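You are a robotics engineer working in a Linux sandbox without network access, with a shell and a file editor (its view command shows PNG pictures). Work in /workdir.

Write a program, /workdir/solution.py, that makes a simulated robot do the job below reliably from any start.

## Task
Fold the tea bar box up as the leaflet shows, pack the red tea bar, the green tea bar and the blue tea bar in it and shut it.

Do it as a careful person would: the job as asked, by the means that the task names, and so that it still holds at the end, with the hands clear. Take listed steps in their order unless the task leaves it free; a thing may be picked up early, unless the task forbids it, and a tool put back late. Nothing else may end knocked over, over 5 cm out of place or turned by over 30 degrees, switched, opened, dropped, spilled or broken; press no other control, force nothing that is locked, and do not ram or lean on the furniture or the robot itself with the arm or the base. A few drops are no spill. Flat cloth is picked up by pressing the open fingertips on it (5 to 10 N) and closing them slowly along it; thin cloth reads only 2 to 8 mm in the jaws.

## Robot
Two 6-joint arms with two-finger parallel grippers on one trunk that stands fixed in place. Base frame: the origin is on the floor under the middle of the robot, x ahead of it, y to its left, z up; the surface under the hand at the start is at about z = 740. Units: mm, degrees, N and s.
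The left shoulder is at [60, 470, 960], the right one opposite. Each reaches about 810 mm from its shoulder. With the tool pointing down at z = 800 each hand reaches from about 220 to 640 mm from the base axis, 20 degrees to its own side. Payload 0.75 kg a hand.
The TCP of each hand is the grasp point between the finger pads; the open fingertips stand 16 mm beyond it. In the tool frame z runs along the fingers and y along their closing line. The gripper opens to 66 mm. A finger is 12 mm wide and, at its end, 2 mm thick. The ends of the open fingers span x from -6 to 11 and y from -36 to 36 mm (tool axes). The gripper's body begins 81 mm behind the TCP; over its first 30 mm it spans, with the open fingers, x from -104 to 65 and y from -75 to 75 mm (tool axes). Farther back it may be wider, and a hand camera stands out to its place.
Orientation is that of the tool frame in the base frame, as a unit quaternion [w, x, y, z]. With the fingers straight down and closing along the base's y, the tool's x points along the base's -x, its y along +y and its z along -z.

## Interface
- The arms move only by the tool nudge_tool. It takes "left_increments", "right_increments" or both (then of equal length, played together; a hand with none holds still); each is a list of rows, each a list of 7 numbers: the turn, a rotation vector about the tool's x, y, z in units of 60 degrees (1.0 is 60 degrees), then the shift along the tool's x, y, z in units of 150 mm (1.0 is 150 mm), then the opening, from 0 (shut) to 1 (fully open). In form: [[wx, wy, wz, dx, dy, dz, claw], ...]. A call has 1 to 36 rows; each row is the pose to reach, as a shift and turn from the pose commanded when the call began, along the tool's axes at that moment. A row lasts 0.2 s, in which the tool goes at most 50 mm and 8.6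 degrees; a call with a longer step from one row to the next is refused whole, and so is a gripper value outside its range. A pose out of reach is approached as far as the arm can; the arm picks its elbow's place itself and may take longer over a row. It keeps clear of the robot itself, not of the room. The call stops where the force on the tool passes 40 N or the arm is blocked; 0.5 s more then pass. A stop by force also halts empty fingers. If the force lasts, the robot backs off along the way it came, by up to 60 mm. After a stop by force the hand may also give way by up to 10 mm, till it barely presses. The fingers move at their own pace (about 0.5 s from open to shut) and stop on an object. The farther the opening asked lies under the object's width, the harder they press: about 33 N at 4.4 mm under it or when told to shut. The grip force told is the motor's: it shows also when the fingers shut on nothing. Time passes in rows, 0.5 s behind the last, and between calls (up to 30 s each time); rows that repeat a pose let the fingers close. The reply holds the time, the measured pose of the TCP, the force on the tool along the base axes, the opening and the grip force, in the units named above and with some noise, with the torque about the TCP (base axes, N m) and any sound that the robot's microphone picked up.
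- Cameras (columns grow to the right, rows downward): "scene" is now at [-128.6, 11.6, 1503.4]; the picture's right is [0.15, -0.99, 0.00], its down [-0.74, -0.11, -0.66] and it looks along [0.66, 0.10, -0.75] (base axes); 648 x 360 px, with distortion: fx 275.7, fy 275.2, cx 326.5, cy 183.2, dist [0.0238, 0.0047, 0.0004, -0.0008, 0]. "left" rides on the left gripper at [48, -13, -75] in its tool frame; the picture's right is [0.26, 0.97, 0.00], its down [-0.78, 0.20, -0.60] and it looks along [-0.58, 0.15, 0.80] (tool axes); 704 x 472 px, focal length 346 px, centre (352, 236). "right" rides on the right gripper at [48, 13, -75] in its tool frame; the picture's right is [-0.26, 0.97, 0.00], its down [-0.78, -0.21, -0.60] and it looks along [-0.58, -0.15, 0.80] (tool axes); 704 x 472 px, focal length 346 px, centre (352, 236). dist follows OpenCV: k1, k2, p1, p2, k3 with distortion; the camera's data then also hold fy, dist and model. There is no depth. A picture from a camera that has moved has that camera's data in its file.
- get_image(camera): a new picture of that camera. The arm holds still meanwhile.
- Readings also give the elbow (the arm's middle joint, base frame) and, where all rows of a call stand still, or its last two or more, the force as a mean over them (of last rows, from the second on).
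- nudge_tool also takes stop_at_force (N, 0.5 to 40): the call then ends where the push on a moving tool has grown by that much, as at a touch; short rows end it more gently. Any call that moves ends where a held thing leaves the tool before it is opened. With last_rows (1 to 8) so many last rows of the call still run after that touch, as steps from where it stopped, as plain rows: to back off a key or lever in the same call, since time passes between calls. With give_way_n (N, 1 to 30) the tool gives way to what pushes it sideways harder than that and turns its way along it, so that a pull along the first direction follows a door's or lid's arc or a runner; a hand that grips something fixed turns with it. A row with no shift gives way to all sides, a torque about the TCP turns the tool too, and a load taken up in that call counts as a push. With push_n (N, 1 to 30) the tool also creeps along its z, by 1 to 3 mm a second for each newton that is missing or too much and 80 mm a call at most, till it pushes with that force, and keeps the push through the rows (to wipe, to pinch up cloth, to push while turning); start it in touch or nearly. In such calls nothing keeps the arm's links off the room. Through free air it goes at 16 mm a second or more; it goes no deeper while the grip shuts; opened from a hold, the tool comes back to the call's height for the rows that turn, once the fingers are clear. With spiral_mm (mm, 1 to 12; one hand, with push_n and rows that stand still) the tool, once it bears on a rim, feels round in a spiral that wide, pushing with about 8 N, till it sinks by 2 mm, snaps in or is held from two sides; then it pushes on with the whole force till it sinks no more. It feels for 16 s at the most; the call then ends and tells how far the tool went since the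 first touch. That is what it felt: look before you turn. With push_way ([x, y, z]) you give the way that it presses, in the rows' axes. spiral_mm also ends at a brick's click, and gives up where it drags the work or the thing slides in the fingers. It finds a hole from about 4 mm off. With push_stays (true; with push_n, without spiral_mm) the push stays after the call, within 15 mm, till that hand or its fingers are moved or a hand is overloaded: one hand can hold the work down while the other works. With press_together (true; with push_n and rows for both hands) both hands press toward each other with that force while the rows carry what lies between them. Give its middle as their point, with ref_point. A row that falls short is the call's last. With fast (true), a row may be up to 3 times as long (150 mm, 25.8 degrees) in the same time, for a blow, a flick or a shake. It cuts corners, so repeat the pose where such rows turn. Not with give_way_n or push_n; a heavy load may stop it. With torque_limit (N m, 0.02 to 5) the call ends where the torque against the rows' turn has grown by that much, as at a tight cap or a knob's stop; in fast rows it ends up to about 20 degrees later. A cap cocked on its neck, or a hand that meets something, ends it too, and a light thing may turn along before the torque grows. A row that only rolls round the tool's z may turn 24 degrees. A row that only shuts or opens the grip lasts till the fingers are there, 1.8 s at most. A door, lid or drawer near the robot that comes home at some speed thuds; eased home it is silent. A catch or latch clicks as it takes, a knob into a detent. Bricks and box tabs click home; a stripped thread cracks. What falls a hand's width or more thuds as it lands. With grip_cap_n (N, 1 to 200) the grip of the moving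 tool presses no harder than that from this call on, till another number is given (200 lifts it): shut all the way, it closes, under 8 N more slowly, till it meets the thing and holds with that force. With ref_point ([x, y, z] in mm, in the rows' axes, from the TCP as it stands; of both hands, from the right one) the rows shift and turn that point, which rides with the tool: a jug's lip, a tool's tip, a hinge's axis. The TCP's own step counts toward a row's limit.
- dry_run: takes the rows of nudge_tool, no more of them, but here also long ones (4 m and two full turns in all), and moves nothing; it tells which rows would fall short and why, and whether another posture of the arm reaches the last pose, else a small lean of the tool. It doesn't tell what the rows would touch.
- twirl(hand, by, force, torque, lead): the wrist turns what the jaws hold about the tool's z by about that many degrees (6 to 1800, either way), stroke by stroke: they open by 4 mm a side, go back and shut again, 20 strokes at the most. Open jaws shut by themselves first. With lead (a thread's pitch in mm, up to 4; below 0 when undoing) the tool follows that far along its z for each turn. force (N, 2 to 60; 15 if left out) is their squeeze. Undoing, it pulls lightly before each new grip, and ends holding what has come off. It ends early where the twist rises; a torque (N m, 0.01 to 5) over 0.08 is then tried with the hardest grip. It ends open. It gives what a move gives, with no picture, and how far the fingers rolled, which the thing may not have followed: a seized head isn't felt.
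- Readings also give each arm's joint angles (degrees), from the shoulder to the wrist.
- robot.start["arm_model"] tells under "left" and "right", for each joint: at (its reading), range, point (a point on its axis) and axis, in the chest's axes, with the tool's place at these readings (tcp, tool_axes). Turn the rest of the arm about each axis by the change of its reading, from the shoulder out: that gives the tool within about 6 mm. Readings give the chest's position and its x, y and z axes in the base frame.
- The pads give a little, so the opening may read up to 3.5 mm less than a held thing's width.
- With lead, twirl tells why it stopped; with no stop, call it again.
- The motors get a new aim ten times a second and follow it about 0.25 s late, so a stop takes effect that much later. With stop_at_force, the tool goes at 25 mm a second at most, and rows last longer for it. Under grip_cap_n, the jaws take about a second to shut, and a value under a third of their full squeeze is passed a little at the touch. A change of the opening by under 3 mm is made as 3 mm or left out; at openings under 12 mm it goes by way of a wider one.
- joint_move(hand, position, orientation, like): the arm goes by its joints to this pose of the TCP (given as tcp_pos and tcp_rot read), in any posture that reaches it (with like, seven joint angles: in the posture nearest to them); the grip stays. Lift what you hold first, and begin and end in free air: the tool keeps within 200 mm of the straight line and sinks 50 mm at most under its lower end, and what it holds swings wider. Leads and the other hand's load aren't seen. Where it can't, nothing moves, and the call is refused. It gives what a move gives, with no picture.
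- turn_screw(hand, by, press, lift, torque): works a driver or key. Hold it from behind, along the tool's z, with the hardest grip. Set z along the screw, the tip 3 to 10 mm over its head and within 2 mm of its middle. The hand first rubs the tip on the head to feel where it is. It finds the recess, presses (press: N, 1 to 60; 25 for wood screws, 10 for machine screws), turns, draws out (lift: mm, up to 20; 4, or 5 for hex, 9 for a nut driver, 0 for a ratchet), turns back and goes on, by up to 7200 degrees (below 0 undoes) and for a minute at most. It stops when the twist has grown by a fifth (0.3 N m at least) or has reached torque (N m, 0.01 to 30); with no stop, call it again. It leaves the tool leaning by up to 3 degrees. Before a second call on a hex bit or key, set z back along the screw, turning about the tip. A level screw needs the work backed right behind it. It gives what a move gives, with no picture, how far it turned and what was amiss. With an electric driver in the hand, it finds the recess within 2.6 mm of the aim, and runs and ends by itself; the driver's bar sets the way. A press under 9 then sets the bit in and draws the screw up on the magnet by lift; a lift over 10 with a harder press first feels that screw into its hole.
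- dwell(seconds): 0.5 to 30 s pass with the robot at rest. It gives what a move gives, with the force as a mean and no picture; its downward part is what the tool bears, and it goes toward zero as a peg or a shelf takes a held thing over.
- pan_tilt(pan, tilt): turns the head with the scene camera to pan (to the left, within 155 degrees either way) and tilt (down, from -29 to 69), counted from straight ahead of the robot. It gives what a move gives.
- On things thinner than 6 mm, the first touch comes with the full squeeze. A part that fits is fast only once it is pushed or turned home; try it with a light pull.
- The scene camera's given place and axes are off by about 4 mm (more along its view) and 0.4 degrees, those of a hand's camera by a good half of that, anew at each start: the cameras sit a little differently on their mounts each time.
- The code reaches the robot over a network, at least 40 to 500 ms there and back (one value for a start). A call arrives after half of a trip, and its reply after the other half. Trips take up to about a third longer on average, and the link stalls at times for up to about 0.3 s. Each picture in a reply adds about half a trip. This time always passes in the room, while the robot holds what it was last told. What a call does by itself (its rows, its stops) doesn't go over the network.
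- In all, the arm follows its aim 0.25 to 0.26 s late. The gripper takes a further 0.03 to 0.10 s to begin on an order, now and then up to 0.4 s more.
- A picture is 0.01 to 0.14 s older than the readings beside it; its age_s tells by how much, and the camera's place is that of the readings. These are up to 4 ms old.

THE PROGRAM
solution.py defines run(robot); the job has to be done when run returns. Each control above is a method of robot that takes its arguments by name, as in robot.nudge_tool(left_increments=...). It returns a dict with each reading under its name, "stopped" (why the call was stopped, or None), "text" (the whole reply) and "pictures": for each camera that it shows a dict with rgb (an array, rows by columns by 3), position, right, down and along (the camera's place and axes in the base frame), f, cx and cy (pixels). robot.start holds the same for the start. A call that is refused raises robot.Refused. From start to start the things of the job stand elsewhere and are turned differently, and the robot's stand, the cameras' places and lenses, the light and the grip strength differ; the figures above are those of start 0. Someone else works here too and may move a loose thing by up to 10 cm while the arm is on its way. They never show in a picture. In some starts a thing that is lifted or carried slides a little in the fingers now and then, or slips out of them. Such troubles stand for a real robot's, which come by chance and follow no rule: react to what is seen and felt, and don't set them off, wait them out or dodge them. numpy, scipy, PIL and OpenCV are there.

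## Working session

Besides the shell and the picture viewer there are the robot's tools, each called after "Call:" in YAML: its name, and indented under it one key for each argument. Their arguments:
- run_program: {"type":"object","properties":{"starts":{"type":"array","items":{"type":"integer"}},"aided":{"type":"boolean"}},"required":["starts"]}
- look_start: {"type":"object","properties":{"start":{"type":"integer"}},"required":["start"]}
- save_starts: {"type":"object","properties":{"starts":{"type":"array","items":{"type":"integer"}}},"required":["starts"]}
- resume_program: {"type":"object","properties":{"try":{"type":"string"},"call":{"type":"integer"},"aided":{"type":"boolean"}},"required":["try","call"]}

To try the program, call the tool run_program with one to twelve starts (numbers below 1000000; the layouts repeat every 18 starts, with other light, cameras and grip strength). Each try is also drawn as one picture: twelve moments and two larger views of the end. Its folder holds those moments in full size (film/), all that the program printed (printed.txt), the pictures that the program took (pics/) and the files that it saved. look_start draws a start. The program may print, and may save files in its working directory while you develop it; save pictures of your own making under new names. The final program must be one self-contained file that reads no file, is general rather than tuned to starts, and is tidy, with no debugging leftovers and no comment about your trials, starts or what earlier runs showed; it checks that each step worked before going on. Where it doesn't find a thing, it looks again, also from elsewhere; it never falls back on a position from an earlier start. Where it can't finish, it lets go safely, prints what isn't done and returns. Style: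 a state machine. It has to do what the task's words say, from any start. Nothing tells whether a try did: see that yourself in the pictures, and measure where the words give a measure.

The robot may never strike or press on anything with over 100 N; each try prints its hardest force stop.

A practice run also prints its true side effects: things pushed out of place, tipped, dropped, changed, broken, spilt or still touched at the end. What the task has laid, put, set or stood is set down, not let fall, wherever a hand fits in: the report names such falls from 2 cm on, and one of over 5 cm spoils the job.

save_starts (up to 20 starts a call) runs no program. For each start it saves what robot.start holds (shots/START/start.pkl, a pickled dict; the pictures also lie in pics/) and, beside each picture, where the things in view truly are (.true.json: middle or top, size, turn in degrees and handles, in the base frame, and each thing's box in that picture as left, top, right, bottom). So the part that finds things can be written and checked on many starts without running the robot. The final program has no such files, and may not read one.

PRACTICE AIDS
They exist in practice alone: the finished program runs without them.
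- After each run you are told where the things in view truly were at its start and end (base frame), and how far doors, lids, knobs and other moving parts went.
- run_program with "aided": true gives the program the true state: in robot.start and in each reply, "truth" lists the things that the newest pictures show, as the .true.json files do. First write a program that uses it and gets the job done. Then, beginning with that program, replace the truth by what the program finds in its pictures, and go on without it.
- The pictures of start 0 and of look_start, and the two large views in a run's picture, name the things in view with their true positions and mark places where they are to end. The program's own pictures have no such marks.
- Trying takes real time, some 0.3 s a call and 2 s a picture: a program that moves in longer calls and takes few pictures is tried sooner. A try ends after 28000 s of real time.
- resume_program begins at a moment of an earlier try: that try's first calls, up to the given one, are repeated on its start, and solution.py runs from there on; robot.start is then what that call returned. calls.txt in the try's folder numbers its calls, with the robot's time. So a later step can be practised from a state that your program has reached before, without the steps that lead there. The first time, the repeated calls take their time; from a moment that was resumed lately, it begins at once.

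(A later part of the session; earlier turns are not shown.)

```bash
cd /workdir; ls; ls runs | tail -8; wc -l dev/*.py solution.py; cat dev/b.sh; cat dev/r.py
```

```text
__pycache__
dev
pics
runs
shots
solution.py
start0
027_start0
028_start0
029_start0
030_start0
031_start0
031_start4
032_start0
032_start4
   32 dev/base.py
   64 dev/box.py
   82 dev/e1.py
  196 dev/e2.py
  194 dev/e3.py
   73 dev/exp.py
   52 dev/fake.py
   53 dev/flat.py
   30 dev/kin.py
   13 dev/l.py
   16 dev/mont.py
  314 dev/motion.py
    5 dev/r.py
  651 solution.py
 1775 total
#!/bin/sh
cd /workdir; (cat dev/motion.py dev/box.py dev/exp.py; if [ -n "$1" ]; then python3 -c "import glob;print('STATE=',repr(open(glob.glob('runs/$1*/state$2.pkl')[0],'rb').read()))"; else echo STATE=None; fi; cat dev/e3.py dev/r.py) > solution.py; python3 -m py_compile solution.py
def run(robot):
    n=int(os.environ['N']) if 'N' in os.environ else 0 if true_box(robot.start).place[1]>40 else 4
    s=Job(robot,n); m=s.mover
    s.look(); s.drag(vec(378,52,0))
    s.sides(); s.ears(); s.front(); s.roll()
```

```bash
cd /workdir; cat dev/motion.py dev/box.py
```

```text
from collections import namedtuple

import cv2
import numpy as np
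from scipy.ndimage import gaussian_filter1d, map_coordinates
from scipy.optimize import least_squares
from scipy.spatial.transform import Rotation

HANDS = ("left", "right")
TABLE_Z = 740.0
X, Y, Z = np.eye(3)
DOWN = np.diag([-1.0, 1.0, -1.0])
FULL_OPENING = 66.0
TIP = 16.0


class Trouble(Exception):
    """A step did not go as it should."""


# ------------------------------------------------------------------ poses

def vec(*v):
    return np.array(v, float)


def unit(v):
    v = np.asarray(v, float)
    return v / np.linalg.norm(v)


def sin(degrees):
    return np.sin(np.radians(degrees))


def cos(degrees):
    return np.cos(np.radians(degrees))


def turn(v):
    """Rotation matrix of a rotation vector given in degrees."""
    x, y, z = v
    a = (x * x + y * y + z * z) ** 0.5
    if a < 1e-10:
        return np.eye(3)
    k = np.array([[0, -z, y], [z, 0, -x], [-y, x, 0]]) / a
    return np.eye(3) + sin(a) * k + (1 - cos(a)) * k @ k


def turn_of(R):
    """Rotation vector, in degrees, of a rotation matrix."""
    return np.degrees(cv2.Rodrigues(np.ascontiguousarray(R))[0].ravel()) if np.trace(R) < 2.99 \
        else np.degrees([R[2, 1] - R[1, 2], R[0, 2] - R[2, 0], R[1, 0] - R[0, 1]]) / 2


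class Pose:
    """A rigid placement."""

    def __init__(self, p=(0, 0, 0), R=None):
        self.p = np.array(p, float)
        self.R = np.eye(3) if R is None else R

    def __matmul__(self, other):
        if isinstance(other, Pose):
            return Pose(self.p + self.R @ other.p, self.R @ other.R)
        return np.asarray(other, float) @ self.R.T + self.p

    def inverse(self):
        return Pose(-self.R.T @ self.p, self.R.T)

    def shifted(self, d):
        return Pose(self.p + d, self.R)


def tool_axes(along, closing):
    """Tool orientation with the fingers along one direction and the closing line nearest to another."""
    z = unit(along)
    y = unit(closing - z * np.dot(closing, z))
    return np.array([np.cross(y, z), y, z]).T


# ------------------------------------------------------------------ arms

Step = namedtuple("Step", "q way command opening")


class Arm:
    """Kinematics of one arm, with its calibration and its joints' sag and friction."""

    JOINTS = [0, 1, 3, 4, 5, 6]
    GIVE = np.array([0.5, 0.2, 0.25, 1.2, 0.35, 0.0])  # degrees per N m

    def __init__(self, start, hand):
        self.hand = hand
        self.side = s = 1 if hand == "left" else -1
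        self.range = np.array(start["arm_model"][hand]["range"])[self.JOINTS]
        self.points = np.array([[60, 470 * s, 912], [60, 470 * s, 960], [119.55, 470 * s, 1260],
                                [119.55, 470 * s, 1460], [119.55, 470 * s, 1560], [119.55, 470 * s, 1664.7]])
        self.axes = np.array([-s * Z, Y, Y, -s * Z, Y, -s * Z])
        self.tcp = vec(119.55, 470 * s, 1759.75)
        self.offset = np.zeros(6)
        self.mount = Pose()
        self.lag = np.zeros((2, 6))
        self.way = np.zeros(6)
        self.opening = FULL_OPENING
        self.push = np.zeros(3)
        self.strain = np.zeros(6)
        self.take_reading(start)
        self.aim = self.q.copy()
        self.command = self.forward(self.q)

    def forward(self, q, jacobian=False):
        R, t = np.eye(3), np.zeros(3)
        points, axes = np.empty((6, 3)), np.empty((6, 3))
        for i in range(6):
            points[i], axes[i] = R @ self.points[i] + t, R @ self.axes[i]
            R = R @ turn(self.axes[i] * q[i])
            t = points[i] - R @ self.points[i]
        pose = Pose(R @ self.tcp + t, R)
        if jacobian:
            return pose, np.r_[np.radians(np.cross(axes, pose.p - points).T), axes.T]
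        return pose

    def inverse(self, pose, near):
        """The joint angles for a pose that lie nearest to the given ones, or None if it is out of reach."""
        s, upper, fore, crook = self.side, np.hypot(59.55, 300), 300.0, np.degrees(np.arctan2(59.55, 300))
        x, y, z = pose.p - 199.75 * pose.R[:, 2] - self.points[1]
        bend = (x * x + y * y + z * z - upper ** 2 - fore ** 2) / (2 * upper * fore)
        if abs(bend) > 0.997:
            return None
        bend = np.degrees(np.arccos(bend))
        waist = np.degrees(np.arctan2(y, x))
        lean = np.degrees(np.arctan2(np.hypot(x, y), z) - np.arctan2(fore * sin(bend), upper + fore * cos(bend)))
        M = (turn(Z * waist) @ turn(Y * (lean + bend))).T @ pose.R
        best = None
        for flip in (1, -1):
            wrist = np.degrees([-s * np.arctan2(flip * M[1, 2], flip * M[0, 2]), flip * np.arccos(np.clip(M[2, 2], -1, 1)),
                                -s * np.arctan2(flip * M[2, 1], -flip * M[2, 0])])
            q = np.r_[-s * waist, lean - crook, bend + crook, wrist]
            if (q > self.range[:, 0] + 3).all() and (q < self.range[:, 1] - 3).all():
                if best is None or abs(q - near).sum() < abs(best - near).sum():
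                    best = q
        return best

    def take_reading(self, reply):
        w, x, y, z = reply[self.hand + "_tcp_rot"]
        read = Pose(reply[self.hand + "_tcp_pos"], Rotation.from_quat([x, y, z, w]).as_matrix())
        q = np.array(reply[self.hand + "_joint angles"])[self.JOINTS]
        now, J = self.forward(q, True)
        self.q = q + J[:3].T @ np.linalg.solve(J[:3] @ J[:3].T + 4 * np.eye(3), read.p - now.p)
        self.read = read
        self.force = np.array(reply[self.hand + "_force"])
        self.width = reply[self.hand + "_grip_width"]

    @property
    def pose(self):
        """Where the tool truly is."""
        return self.forward(self.q + self.offset)

    @property
    def target(self):
        """Where the tool is meant to be."""
        return self.forward(self.aim + self.offset)

    def expected_lag(self, q, way):
        """By how much the joints come to rest off their command after moving the given ways."""
        reach = np.hypot(*(self.forward(q).p - self.points[0])[:2]) / 550
        sag = vec(0, 1.22 * reach, 0.55, 0.05, 0.15, 0)
        band = vec(0.28, 0.76 * reach ** 0.5, 0.45, 0.15, 0.15, 0.25)
        return sag - band * way + self.lag[0] * (1 - way) / 2 + self.lag[1] * (1 + way) / 2

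    def learn_lag(self, before):
        """Corrects the expected lag by what was left over after a move through free air."""
        rest = self.q - self.aim
        for j in range(6):
            if (self.q[j] - before[j]) * self.way[j] > 0.1 and abs(rest[j]) < 1.5:
                self.lag[int(self.way[j] > 0), j] += (0.5 if j < 3 else 0.3) * rest[j]

    def command_for(self, q, way):
        """The pose to command so that the joints come to rest at q and the fingertips press with self.push."""
        pose, J = self.forward(q, True)
        torque = (np.degrees(J[:3].T @ self.push) + J[3:].T @ np.cross(TIP * pose.R[:, 2], self.push)) / 1000
        return self.forward(q - self.expected_lag(q, way) + self.GIVE * torque + self.strain)

    def steps(self, poses, openings):
        """The steps that take the tool through true poses."""
        q, way, steps = self.aim, self.way.copy(), []
        for pose, opening in zip(poses, openings):
            new = self.inverse(pose, q + self.offset)
            if new is None or abs(new - self.offset - q).max() > 60:
                raise Trouble(f"the {self.hand} hand can't reach {np.round(pose.p)}")
            new -= self.offset
            way = np.where(abs(new - q) > 0.01, np.sign(new - q), way)
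            if self.push[2] < -1:
                way = np.where(abs(new - q) > 0.03, way, 0) * [1, 0, 1, 1, 1, 1] + [0, 1, 0, 0, 0, 0]
            q = new
            steps.append(Step(q, way, self.command_for(q, way), float(opening)))
        return [Step(self.aim, steps[0].way, self.command_for(self.aim, steps[0].way), self.opening)] + steps

    def row(self, step):
        move = self.command.inverse() @ step.command
        return [*(turn_of(move.R) / 60).tolist(), *(move.p / 150).tolist(), step.opening / FULL_OPENING]


def blend(a, b, t, pivot=0 * Z):
    """The pose at the share t of the way from a to b, with the tool point `pivot` going in a straight line."""
    R = turn(turn_of(b.R @ a.R.T) * t) @ a.R
    return Pose((a @ pivot) * (1 - t) + (b @ pivot) * t - R @ pivot, R)


def between(a, b, mm, degrees, pivot=0 * Z):
    """Evenly spaced poses from a to b, without a."""
    way = max(np.linalg.norm(b @ pivot - a @ pivot), np.linalg.norm(b.p - a.p))
    n = int(max(1, np.ceil(way / mm), np.ceil(np.linalg.norm(turn_of(b.R @ a.R.T)) / degrees)))
    return [blend(a, b, k / n, pivot) for k in range(1, n + 1)]


class Mover:
    """Plays paths of true tool poses on the robot."""

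    def __init__(self, robot):
        self.robot = robot
        self.reply = robot.start
        self.arms = {hand: Arm(robot.start, hand) for hand in HANDS}

    def note(self, reply):
        self.reply = reply
        for arm in self.arms.values():
            arm.take_reading(reply)

    def jump(self, hand, pose, like=None):
        """Goes to a pose by the joints, which also makes the commanded pose known."""
        arm = self.arms[hand]
        q = arm.inverse(pose, vec(45, 40, 60, 0, 70, 0) if like is None else like)
        if q is None:
            raise Trouble(f"the {hand} hand can't reach {np.round(pose.p)}")
        q -= arm.offset
        way = np.where(abs(q - arm.q) > 0.3, np.sign(q - arm.q), 0)
        command = arm.forward(q - arm.expected_lag(q, way))
        x, y, z, w = Rotation.from_matrix(command.R).as_quat()
        self.note(self.robot.joint_move(hand=hand, position=command.p.tolist(), orientation=[w, x, y, z],
                                        like=np.insert(q, 2, 0).tolist()))
        arm.aim, arm.way, arm.command = q, way, command

    def within_limits(self, steps):
        """Splits the steps that are too long for one row."""
        fine = {hand: [] for hand in steps}
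        last = {hand: self.arms[hand].command for hand in steps}
        for row in zip(*steps.values()):
            row = dict(zip(steps, row))
            parts = max(len(between(last[hand], step.command, 47, 8.2)) for hand, step in row.items())
            for hand, step in row.items():
                fine[hand] += [step._replace(command=blend(last[hand], step.command, k / parts))
                               for k in range(1, parts + 1)]
                last[hand] = step.command
        return fine

    def send(self, steps, **options):
        """Plays the steps of each hand, one a row; returns why it stopped, or None."""
        count = max(map(len, steps.values()))
        steps = self.within_limits({hand: path + path[-1:] * (count - len(path)) for hand, path in steps.items()})
        for first in range(0, max(map(len, steps.values())), 36):
            part = {hand: path[first:first + 36] for hand, path in steps.items()}
            rows = {hand + "_increments": [self.arms[hand].row(step) for step in part[hand]] for hand in part}
            self.note(self.robot.nudge_tool(**rows, **options))
            stop = self.reply["stopped"] or ("out of reach" in self.reply["text"] and "out of reach") or None
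            for hand in part:
                arm = self.arms[hand]
                arm.aim, arm.way, arm.command, arm.opening = part[hand][-1]
                if stop:
                    arm.aim, arm.way, arm.command = arm.q.copy(), np.zeros(6), arm.read
            if stop:
                return stop
        return None

    def play(self, hand, poses, openings=None, free=False, **options):
        """Plays one pose a row, with one opening for all rows or one for each."""
        arm, before = self.arms[hand], self.arms[hand].q
        openings = np.broadcast_to(arm.opening if openings is None else openings, len(poses))
        stop = self.send({hand: arm.steps(poses, openings)}, **options)
        if free and not stop:
            arm.learn_lag(before)
        return stop

    def settle(self, *hands, within=0.8):
        """Trims free hands onto their targets, joint by joint."""
        for _ in range(4):
            steps = {}
            for hand in hands:
                arm = self.arms[hand]
                if np.linalg.norm(arm.pose @ (TIP * Z) - arm.target @ (TIP * Z)) > within:
                    miss = arm.aim - arm.q
                    way = np.where(abs(miss) > [0.04, 0.04, 0.05, 0.12, 0.12, 0.3], np.sign(miss), 0)
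                    steps[hand] = [Step(arm.aim, way, arm.command_for(arm.aim, way), arm.opening)]
            if not steps:
                return
            self.send(steps)
            for hand in steps:
                arm = self.arms[hand]
                for j in np.flatnonzero(arm.way):
                    arm.lag[int(arm.way[j] > 0), j] += 0.8 * np.clip(arm.q[j] - arm.aim[j], -0.5, 0.5)

    def stiffen(self, hand, limit):
        """Makes up for what a load has bent the joints by, as long as the force stays under the limit."""
        arm = self.arms[hand]
        if np.linalg.norm(arm.force) < limit:
            arm.strain = arm.strain + 0.8 * np.clip(arm.aim - arm.q, -1.2, 1.2)

    def go(self, hand, *poses, mm=30, degrees=7, opening=None, **options):
        """Takes a hand through the poses on straight lines."""
        rows = [self.arms[hand].target]
        for pose in poses:
            rows += between(rows[-1], pose, mm, degrees, TIP * Z)
        return self.play(hand, rows[1:], opening, **options)


# ------------------------------------------------------------------ the box

CARD = 3.0
Panel = namedtuple("Panel", "parent hinge outward outline")


def mirrored(half):
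    return half + [(-x, y) for x, y in half[::-1]]


def blank_panels():
    """The panels of the flat blank. x runs along the front wall, y from the front wall to the lid."""
    panels = {
        "base": Panel(None, None, None, mirrored([(86.5, -71.6), (86.5, 71.6)])),
        "front wall": Panel("base", (0, -71.6), -Y, mirrored([(87.5, -116.6), (87.5, -71.6)])),
        "wall top": Panel("front wall", (0, -116.6), -Y, mirrored([(83.5, -123.4), (83.5, -116.6)])),
        "inner wall": Panel("wall top", (0, -123.4), -Y, mirrored(
            [(30, -165.5), (32, -168.5), (62, -168.5), (64, -165.5), (80.5, -165.5), (83.5, -123.4)])),
        "back wall": Panel("base", (0, 71.6), Y, mirrored([(86.5, 71.6), (86.5, 116.6)])),
        "lid": Panel("back wall", (0, 116.6), Y, mirrored([(82, 116.6), (82, 249.2)])),
        "flap": Panel("lid", (0, 249.2), Y, mirrored([(77.5, 249.2), (65, 286)])),
    }
    for side, s in (("near", -1), ("far", 1)):
        for name, parent, hinge, outward, outline in (
                (" side", "base", (86.5, 0), s * X, [(86.5, -68.2), (131.5, -68.2), (131.5, 68.2), (86.5, 68.2)]),
                (" front ear", side + " side", (109, -68.2), -Y,
                 [(89, -126), (120, -126), (130, -107), (130, -68.2), (89, -68.2)]),
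                (" back ear", side + " side", (109, 68.2), Y,
                 [(89.6, 68.2), (130, 68.2), (130, 100), (120, 120.7), (89.6, 120.7)]),
                (" wing", "lid", (82, 183), s * X, [(82, 123.3), (89, 125), (96, 129.5), (103, 137), (111, 148),
                                                    (119, 163), (119, 229), (82, 243)])):
            panels[side + name] = Panel(parent, (s * hinge[0], hinge[1]), outward, [(s * x, y) for x, y in outline][::s])
    return panels


PANELS = blank_panels()


class Box:
    """Where the box lies and how far each crease is folded."""

    def __init__(self, x, y, yaw):
        self.place = vec(x, y, yaw)
        self.angles = {name: 0.0 for name in PANELS if name != "base"}

    @property
    def pose(self):
        return Pose([*self.place[:2], TABLE_Z], turn(Z * self.place[2]))

    def panel_pose(self, name, angles=None):
        """Takes points of the flat blank to where this panel has them now."""
        if name == "base":
            return self.pose
        panel, angle = PANELS[name], {**self.angles, **(angles or {})}[name]
        R, hinge = turn(np.cross(panel.outward, Z) * angle), vec(*panel.hinge, CARD / 2)
        return self.panel_pose(panel.parent, angles) @ Pose(hinge - R @ hinge, R)

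    def crease(self, name, along=0.0, angles=None):
        """The frame of a crease: x out along the unfolded panel, y along the crease, z to the box's inner face."""
        panel = PANELS[name]
        R = np.array([panel.outward, np.cross(Z, panel.outward), Z]).T
        return self.panel_pose(panel.parent, angles) @ Pose(vec(*panel.hinge, 0) + R[:, 1] * along, R)
```

```bash
cd /workdir; cat dev/e3.py
```

```text
PARK={'left':Pose([280,380,1000],tool_axes(-Z,-X)),'right':Pose([300,-300,980],tool_axes(-Z,X))}
CLOSING={'left':-X,'right':X}
def kept(a): return max(0,.57*(a-11.4))
def way(a): return vec(cos(a),sin(a))
def leaning(closing,x=0,y=0):
    return tool_axes(-vec(np.tan(np.radians(x)),np.tan(np.radians(y)),1),closing)
def fingertip(point,normal,axes,opening=0.0,finger=0):
    middle=vec(2.5,finger*(opening/2+1),TIP); half=vec(6,1 if finger else opening/2+2,0)
    return Pose(point+normal*(abs(normal@axes)@half)-axes@middle,axes)
def jaws(frame,closing,out,z,tilt,w=0,outer=False):
    """tool over a crease frame; one fingertip at (out, z); tilt>0 leans the hand to the inside"""
    sg=1 if (-frame.R[:,0])@closing>0 else -1
    R=tool_axes([sin(tilt),0,-cos(tilt)],-sg*X)
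    return frame@Pose(vec(out,0,z)-R@vec(2.5,-sg*w/2 if outer else sg*w/2,TIP),R)
CHAIN=('front wall','wall top','inner wall')
BACK=('back wall','lid')
class Job:
    def __init__(s,robot,n=0):
        s.robot=Counted(robot); s.mover=Mover(s.robot); s.arms=s.mover.arms
        for h,o in zip(HANDS,OFF[n]): s.arms[h].offset=np.array(o)
        s.box=true_box(robot.start)
        if STATE:
            A,s.box.place,s.box.angles,s.robot.n=pickle.loads(STATE)
            for h in HANDS:
                d=A[h]; d['command']=Pose(*d['command']); s.arms[h].__dict__.update(d)
    def look(s,tag='look',cams='scene'):
        for c in cams.split():
            r=s.robot.get_image(camera=c); true_box(r,s.box)
        s.seen=r
        pickle.dump(({h:{k:(v.p,v.R) if k=='command' else v for k,v in a.__dict__.items() if k in('lag','way','opening','push','strain','aim','command','known')} for h,a in s.arms.items()},s.box.place,s.box.angles,s.robot.n),open(f'state{s.robot.n}.pkl','wb'))
        log(f"#{s.robot.n} {tag}",s.box.place,' '.join(f"{short(k)}={v:.0f}" for k,v in s.box.angles.items() if abs(v)>=2))
    def over(s,h,above):
        m,a=s.mover,s.arms[h]
        try:
            Q=np.array([st.q for st in a.steps(between(a.target,above,40,8),[0]*99)]); smooth=hasattr(a,'known') and abs(np.diff(Q,axis=0)).max()<22 and abs(Q[:,4]).min()>12
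        except Trouble: smooth=False
        if not smooth: m.jump(h,above); a.known=1; log('jump',h)
    def come(s,h,start,opening,up=60,frm=Z):
        m,a=s.mover,s.arms[h]; above=start.shifted(frm*up); s.over(h,above)
        near=start.shifted(frm*6)
        m.play(h,between(a.target,above,40,8)+between(above,near,25,8)+between(near,start,4,8),opening,free=True,grip_cap_n=200); m.settle(h,within=1.2)
    def land(s,h,pose,force,opening,up=60):
        m,a=s.mover,s.arms[h]
        s.come(h,pose.shifted(Z*5),opening,up)
        m.go(h,pose.shifted(-Z*3),mm=3)
        a.push=-Z*force*.8; m.go(h,pose,mm=3)
        for k in range(3):
            d=force-a.force[2]
            if abs(d)<4: break
            a.push=a.push-Z*d*.8; m.go(h,pose)
    def unload(s,h):
        a=s.arms[h]; a.push=np.zeros(3); a.strain=np.zeros(6); s.mover.go(h,a.target.shifted(Z*1.5))
    def lift(s,h,up=70):
        a=s.arms[h]; a.push=np.zeros(3); a.strain=np.zeros(6); s.mover.go(h,a.target.shifted(Z*2),a.target.shifted(Z*up))
    def drag(s,goal):
        m=s.mover
        f={'left':lambda b:b.pose@fingertip(vec(0,183,CARD),Z,leaning(-X)),'right':lambda b:b.pose@fingertip(vec(0,-80,CARD),Z,leaning(X,0,-25))}
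        for k in range(3):
            a=s.box.place
            if (abs(a-goal)<[7,9,2.5]).all(): return
            for h in HANDS: s.land(h,f[h](s.box),11,0)
            n=int(np.hypot(*(goal-a)[:2])/14+abs(goal-a)[2]/4)+2
            m.send({h:s.arms[h].steps([f[h](Box(*(a+(goal-a)*t))) for t in np.arange(1,n+1)/n],[0]*n) for h in HANDS}); report(s,'dragged',HANDS)
            for i in range(3):
                if max(np.linalg.norm(b.pose.p-b.target.p) for b in s.arms.values())<4: break
                for h in HANDS: m.stiffen(h,25)
                m.send({h:b.steps([b.target],[0]) for h,b in s.arms.items()})
            report(s,f'dragged {i}',HANDS)
            for h in HANDS: s.lift(h)
            s.box.place=goal; s.look('dragged')
    def aside(s,h):
        a=s.arms[h]
        if a.push.any(): s.lift(h,80)
        s.mover.go(h,s.box.pose@Pose([0,a.side*230,150],leaning(CLOSING[h],0,a.side*10)),mm=45,free=True)
    def hold(s,h,point,lean,opening=0,force=24):
        a=s.arms[h]
        if a.push.any(): s.lift(h,80)
        s.land(h,s.box.pose@fingertip(vec(*point,CARD),Z,leaning(CLOSING[h],0,a.side*lean),opening),force,opening,80); report(s,'hold',[h])
    def pinch(s,h,name,along,closing,edge,roll=30,cap=15):
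        m,a=s.mover,s.arms[h]; frame=s.box.crease(name,along,dict.fromkeys(s.box.angles,0))
        d=66-edge-7; t0=-np.degrees(2.8/66); w=59
        at=lambda t,w,z=CARD:jaws(frame,closing,-d,z,t,w+2*np.clip(t/3,0,2))
        rolled=lambda top,n:[at(t,w-4*(t/30)**2) for t in np.r_[t0+1.5,np.linspace(2,top,n)]]
        s.land(h,at(t0,66),29,66,70); e=frame.inverse()@(a.pose@(TIP*Z)); first=.36*edge
        m.play(h,[at(t0,w)]*4,edge-8,grip_cap_n=cap); o=f"w {a.width} g {m.reply[h+'_gripper_force']}"
        m.play(h,rolled(first,3)); report(s,f'pinch land {e} {o} first',[h])
        m.play(h,[at(t,66) for t in(first,first,first/2,2,t0,t0)]+[at(t0,w)]*4,[66]*6+[edge-8]*4); o=f"w {a.width} g {m.reply[h+'_gripper_force']}"
        m.play(h,rolled(roll,6)); report(s,f'{o} second',[h])
        s.unload(h); last=at(roll,w-4,CARD+5)
        m.play(h,[last.shifted(frame.R[:,0]*k) for k in(0,2,4,6)]+between(last,last.shifted(Z*60+frame.R[:,0]*14),30,8),66,grip_cap_n=200)
        s.box.angles[name]=16; s.look()
    def force_path(s,h,poses,openings=None,chunk=3,within=2.5,limit=24,tag=None):
        m,a=s.mover,s.arms[h]; W=np.broadcast_to(a.opening if openings is None else openings,len(poses))
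        for k in range(0,len(poses),chunk):
            stop=m.play(h,poses[k:k+chunk],W[k:k+chunk])
            if stop and 'held' in stop: m.play(h,poses[k:k+chunk][-1:],W[k:k+chunk][-1:])
            for i in range(3):
                if np.linalg.norm(a.pose@(TIP*Z)-a.target@(TIP*Z))<within or np.linalg.norm(a.force)>limit: break
                m.stiffen(h,limit); m.play(h,[a.target])
            if tag: report(s,f'{tag} {k} i{i}',[h])
    def arc(s,name,along,closing,length,final,tilt=-8):
        m,a=s.mover,s.arms['left']; th0=s.box.angles[name]; frame=s.box.crease(name,along)
        edge=lambda t:length*way(t)+1.5*way(t-90)+[0,1.5]
        low=min(edge(th0)[1]-2.5,9)
        tip=lambda t,pre:jaws(frame,closing,*(edge(t)-low*way(max(t,86+tilt))-pre*way(max(t-90,0))),tilt,66,True)
        s.come('left',tip(th0,-6),66)
        m.play('left',[tip(th0,0),tip(th0,5)]+[tip(t,np.interp(t,[60,120],[5,2])) for t in np.linspace(th0,120,11)[1:]]); report(s,f'arc 120',['left'])
        s.force_path('left',[tip(t,0) for t in np.linspace(120,final,7)[1:]],within=1.5,limit=26,tag='arc')
        a.strain=np.zeros(6); P=[tip(t,-2) for t in np.linspace(final,kept(final)-10,7)]
        m.play('left',P+between(P[-1],P[-1].shifted(Z*60),30,8)); s.box.angles[name]=kept(final); s.look()
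    def ear(s,h,name,final,r=44,z=17):
        m,a=s.mover,s.arms[h]; panel=PANELS[name]; side=PANELS[panel.parent]
        inward,along=-side.outward,panel.outward; outer=-np.sign(CLOSING[h]@inward)
        hinge=vec(side.hinge[0],panel.hinge[1],z)-inward*z*cos(s.box.angles[panel.parent]); R=leaning(CLOSING[h],0,along[1]*24)
        def at(b,w,finger,clear=0,r=r):
            n=along*sin(b)-inward*cos(b)
            return s.box.pose@fingertip(hinge+r*(along*cos(b)+inward*sin(b))+n*(1.5+clear),n,R,w,finger),w
        astride=lambda b,gap,clear=0:at(b,min(66,r*sin(b)-1.5*cos(b)+1.5+gap),-outer,clear)
        play=lambda P:m.play(h,[p for p,w in P+P[-1:]],[w for p,w in P[:1]+P])
        b0=s.box.angles[name]
        start=(at(min(b0,30),40,outer,8) if b0>0 else at(0,40,outer,10-58*sin(b0)))[0]
        s.come(h,start,40,55); first=np.clip(b0,0,30)
        play([(p,40) for p in between(start,at(first,40,outer)[0],15,8)]+[at(b,np.interp(b,[20,70],[40,22]),outer) for b in np.linspace(first,102,8)[1:]]+[at(102,w,outer,0,34) for w in(10,0)]); report(s,'ear 102',[h])
        play([at(84,w,-outer,0,34) for w in(0,14,28,42,56)]+[astride(b,np.interp(b,[90,130,final],[13,4,0])) for b in np.linspace(96,final,8)]+[astride(final,0)]); report(s,'ear squeezed',[h])
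        P=[astride(b,np.interp(b,[110,final],[20,8]),3) for b in np.linspace(final,kept(final)-10,6)]
        play(P+[(p,P[-1][1]) for p in between(P[-1][0],P[-1][0].shifted(Z*70),35,8)]); s.box.angles[name]=kept(final); s.look()
    def raise_edge(s,h,name,along,closing,edge,names=None,roll=30):
        for k in range(3):
            if sum(s.box.angles[n] for n in names or [name])>11: break
            s.pinch(h,name,along,closing,edge,roll)
    def sides(s):
        s.aside('left'); s.raise_edge('right','inner wall',-47,Y,45,CHAIN,34); s.aside('right')
        for side,al,cl in(('far side',50,X),('near side',-30,-X)): s.raise_edge('left',side,al,cl,45)
        s.aside('left'); s.hold('right',(0,-50),32,50)
        for side,al,cl in(('near side',-45,-X),('far side',45,-X)): s.arc(side,al,cl,45,159)
    def ears(s):
        s.aside('right'); s.hold('left',(0,100),25,60)
        for name in('near front ear','far front ear'): s.ear('right',name,152)
        s.aside('left'); s.hold('right',(0,-104),8,60)
        for name in('near back ear','far back ear'): s.ear('left',name,172,40)
    def on(s,names,A,y,off=0):
        return (s.box.crease(names[0]).inverse()@(s.box.panel_pose(names[-1],dict(zip(names,A)))@vec(0,y,-off)))[[0,2]]
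    def chain_path(s,keys,step=8):
        K=np.array(keys,float); phi=K.sum(1); P=np.linspace(phi[0],phi[-1],int(abs(phi[-1]-phi[0])/step)+2)
        return [vec(*(np.interp(p,phi,K[:,j]) for j in range(K.shape[1]))) for p in P]
    def front(s):
        s.lift('right',80); s.mover.go('right',s.box.pose@Pose([-47,-190,110],leaning(Y,0,-30)),mm=45,free=True); s.hold('left',(0,30),38); s.look()
    def roll(s,closing=Y,along=-47,tilt=-38):
        m,a=s.mover,s.arms['right']; frame=s.box.crease('front wall',along); A0=vec(*(s.box.angles[k] for k in CHAIN))
        low0=min(s.on(CHAIN,A0,-168.5)[1]-3,12)
        def behind(A,pre,w=0):
            phi=A.sum(); low=np.interp(phi,[A0.sum(),60],[low0,16])
            p=s.on(CHAIN,A,-168.5)-low*way(max(phi,115+tilt))+(2-pre)*way(max(phi-90,0))
            return jaws(frame,closing,*p,tilt,w)
        s.come('right',behind(A0,-7),0)
        A1=np.maximum(A0,0)+[92,7,4]; A1[0]=92
        P=s.chain_path([A0,A1],9)
        W=[np.interp(A.sum(),[85,110],[0,66]) for A in P]
        m.play('right',[behind(A0,0)]+[behind(A,np.interp(A.sum(),[40,80],[5,2]),w) for A,w in zip(P[:6],W)],[0]+W[:6]); report(s,f'raised {P[5]}',HANDS)
        m.play('right',[behind(A,np.interp(A.sum(),[40,80],[5,2]),w) for A,w in zip(P[6:],W[6:])],W[6:]); report(s,f'raised {P[-1]}',['right'])
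        def straddle(A):
            phi=A.sum(); i=s.on(CHAIN,A,-152.5,1)
            t=np.interp(phi,[130,184,212,260],[tilt,-22,0,3]); w=min(66,(1.5+np.interp(phi,[150,180],[30,0])-i[0])/cos(t))
            return jaws(frame,closing,*i,t,w),w
        P=[straddle(A) for A in s.chain_path([A1,(92,42,50),(90,58,77),(90,72,105)],7)[1:]]
        s.force_path('right',[p for p,w in P],[w for p,w in P],within=2.5,tag='roll')
        m.play('right',[a.target]*3,0); report(s,'squeezed',HANDS); s.look()
    def lid_flaps(s):
        s.hold('right',(0,45),30,60)
        for name,al,cl in(('near wing',-12,-X),('far wing',12,-X),('flap',0,Y)):
            s.raise_edge('left',name,al,cl,37,roll=24); s.arc(name,al,cl,37,178)
    def lift_lid(s,total=62):
        m,a=s.mover,s.arms['left']
        def at(A):
            P=s.box.panel_pose('lid',dict(zip(BACK,A))); R=s.box.pose.R@turn(X*(A.sum()*.9-25))@leaning(-X,14)
            return Pose(P@vec(-78,190,17)-R@vec(2.5,0,TIP),R)
        A0=vec(*(s.box.angles[k] for k in BACK)); s.come('left',at(A0),30)
        m.play('left',[a.target]*4,0,grip_cap_n=10); report(s,'wing gripped',['left'])
        m.play('left',[at(A) for A in s.chain_path([A0,(total*.55,total*.45)],7)]); report(s,'lid lifted',['left'])
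        m.play('left',[at(A) for A in s.chain_path([(kept(total*.55),kept(total*.45)),(total*.55,total*.45)],9)[::-1]]); report(s,'lid eased',['left'])
        m.play('left',[a.target]*2+between(a.target,a.target.shifted(-a.target.R[:,2]*60),30,8),30,grip_cap_n=200); s.box.angles.update(zip(BACK,(12,9))); s.look()
    def behind_lid(s,A,low,tilt,pre=0):
        phi=A.sum(); p=s.on(BACK,A,250.7)-low*way(max(phi,115+tilt))+(2-pre)*way(max(phi-90,0))
        return jaws(s.box.crease('back wall'),Y,*p,tilt)
    def back_wall(s):
        m,a=s.mover,s.arms['left']; A0=vec(*(s.box.angles[k] for k in BACK))
        s.come('left',s.behind_lid(A0,20,-45,-10),0)
        m.play('left',[s.behind_lid(A,20,-45,2) for A in s.chain_path([A0,(54,41)],8)]); report(s,'lid up',['left'])
        K=np.array([(20,54,41),(72,66,39),(108,76,32),(136,90,17)]); P=[s.behind_lid(vec(np.interp(u,K[:,0],K[:,1]),np.interp(u,K[:,0],K[:,2])),u,-45,1) for u in np.linspace(20,136,9)]
        m.play('left',P[:5]); report(s,'slid',['left']); s.force_path('left',P[5:],chunk=4,tag='wall up')
        a.strain=np.zeros(6); out=s.box.pose.R@Y
        m.go('left',a.target.shifted(out*30+Z*8),a.target.shifted(out*110+Z*60),a.target.shifted(out*150+Z*160),mm=20); s.look()
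```

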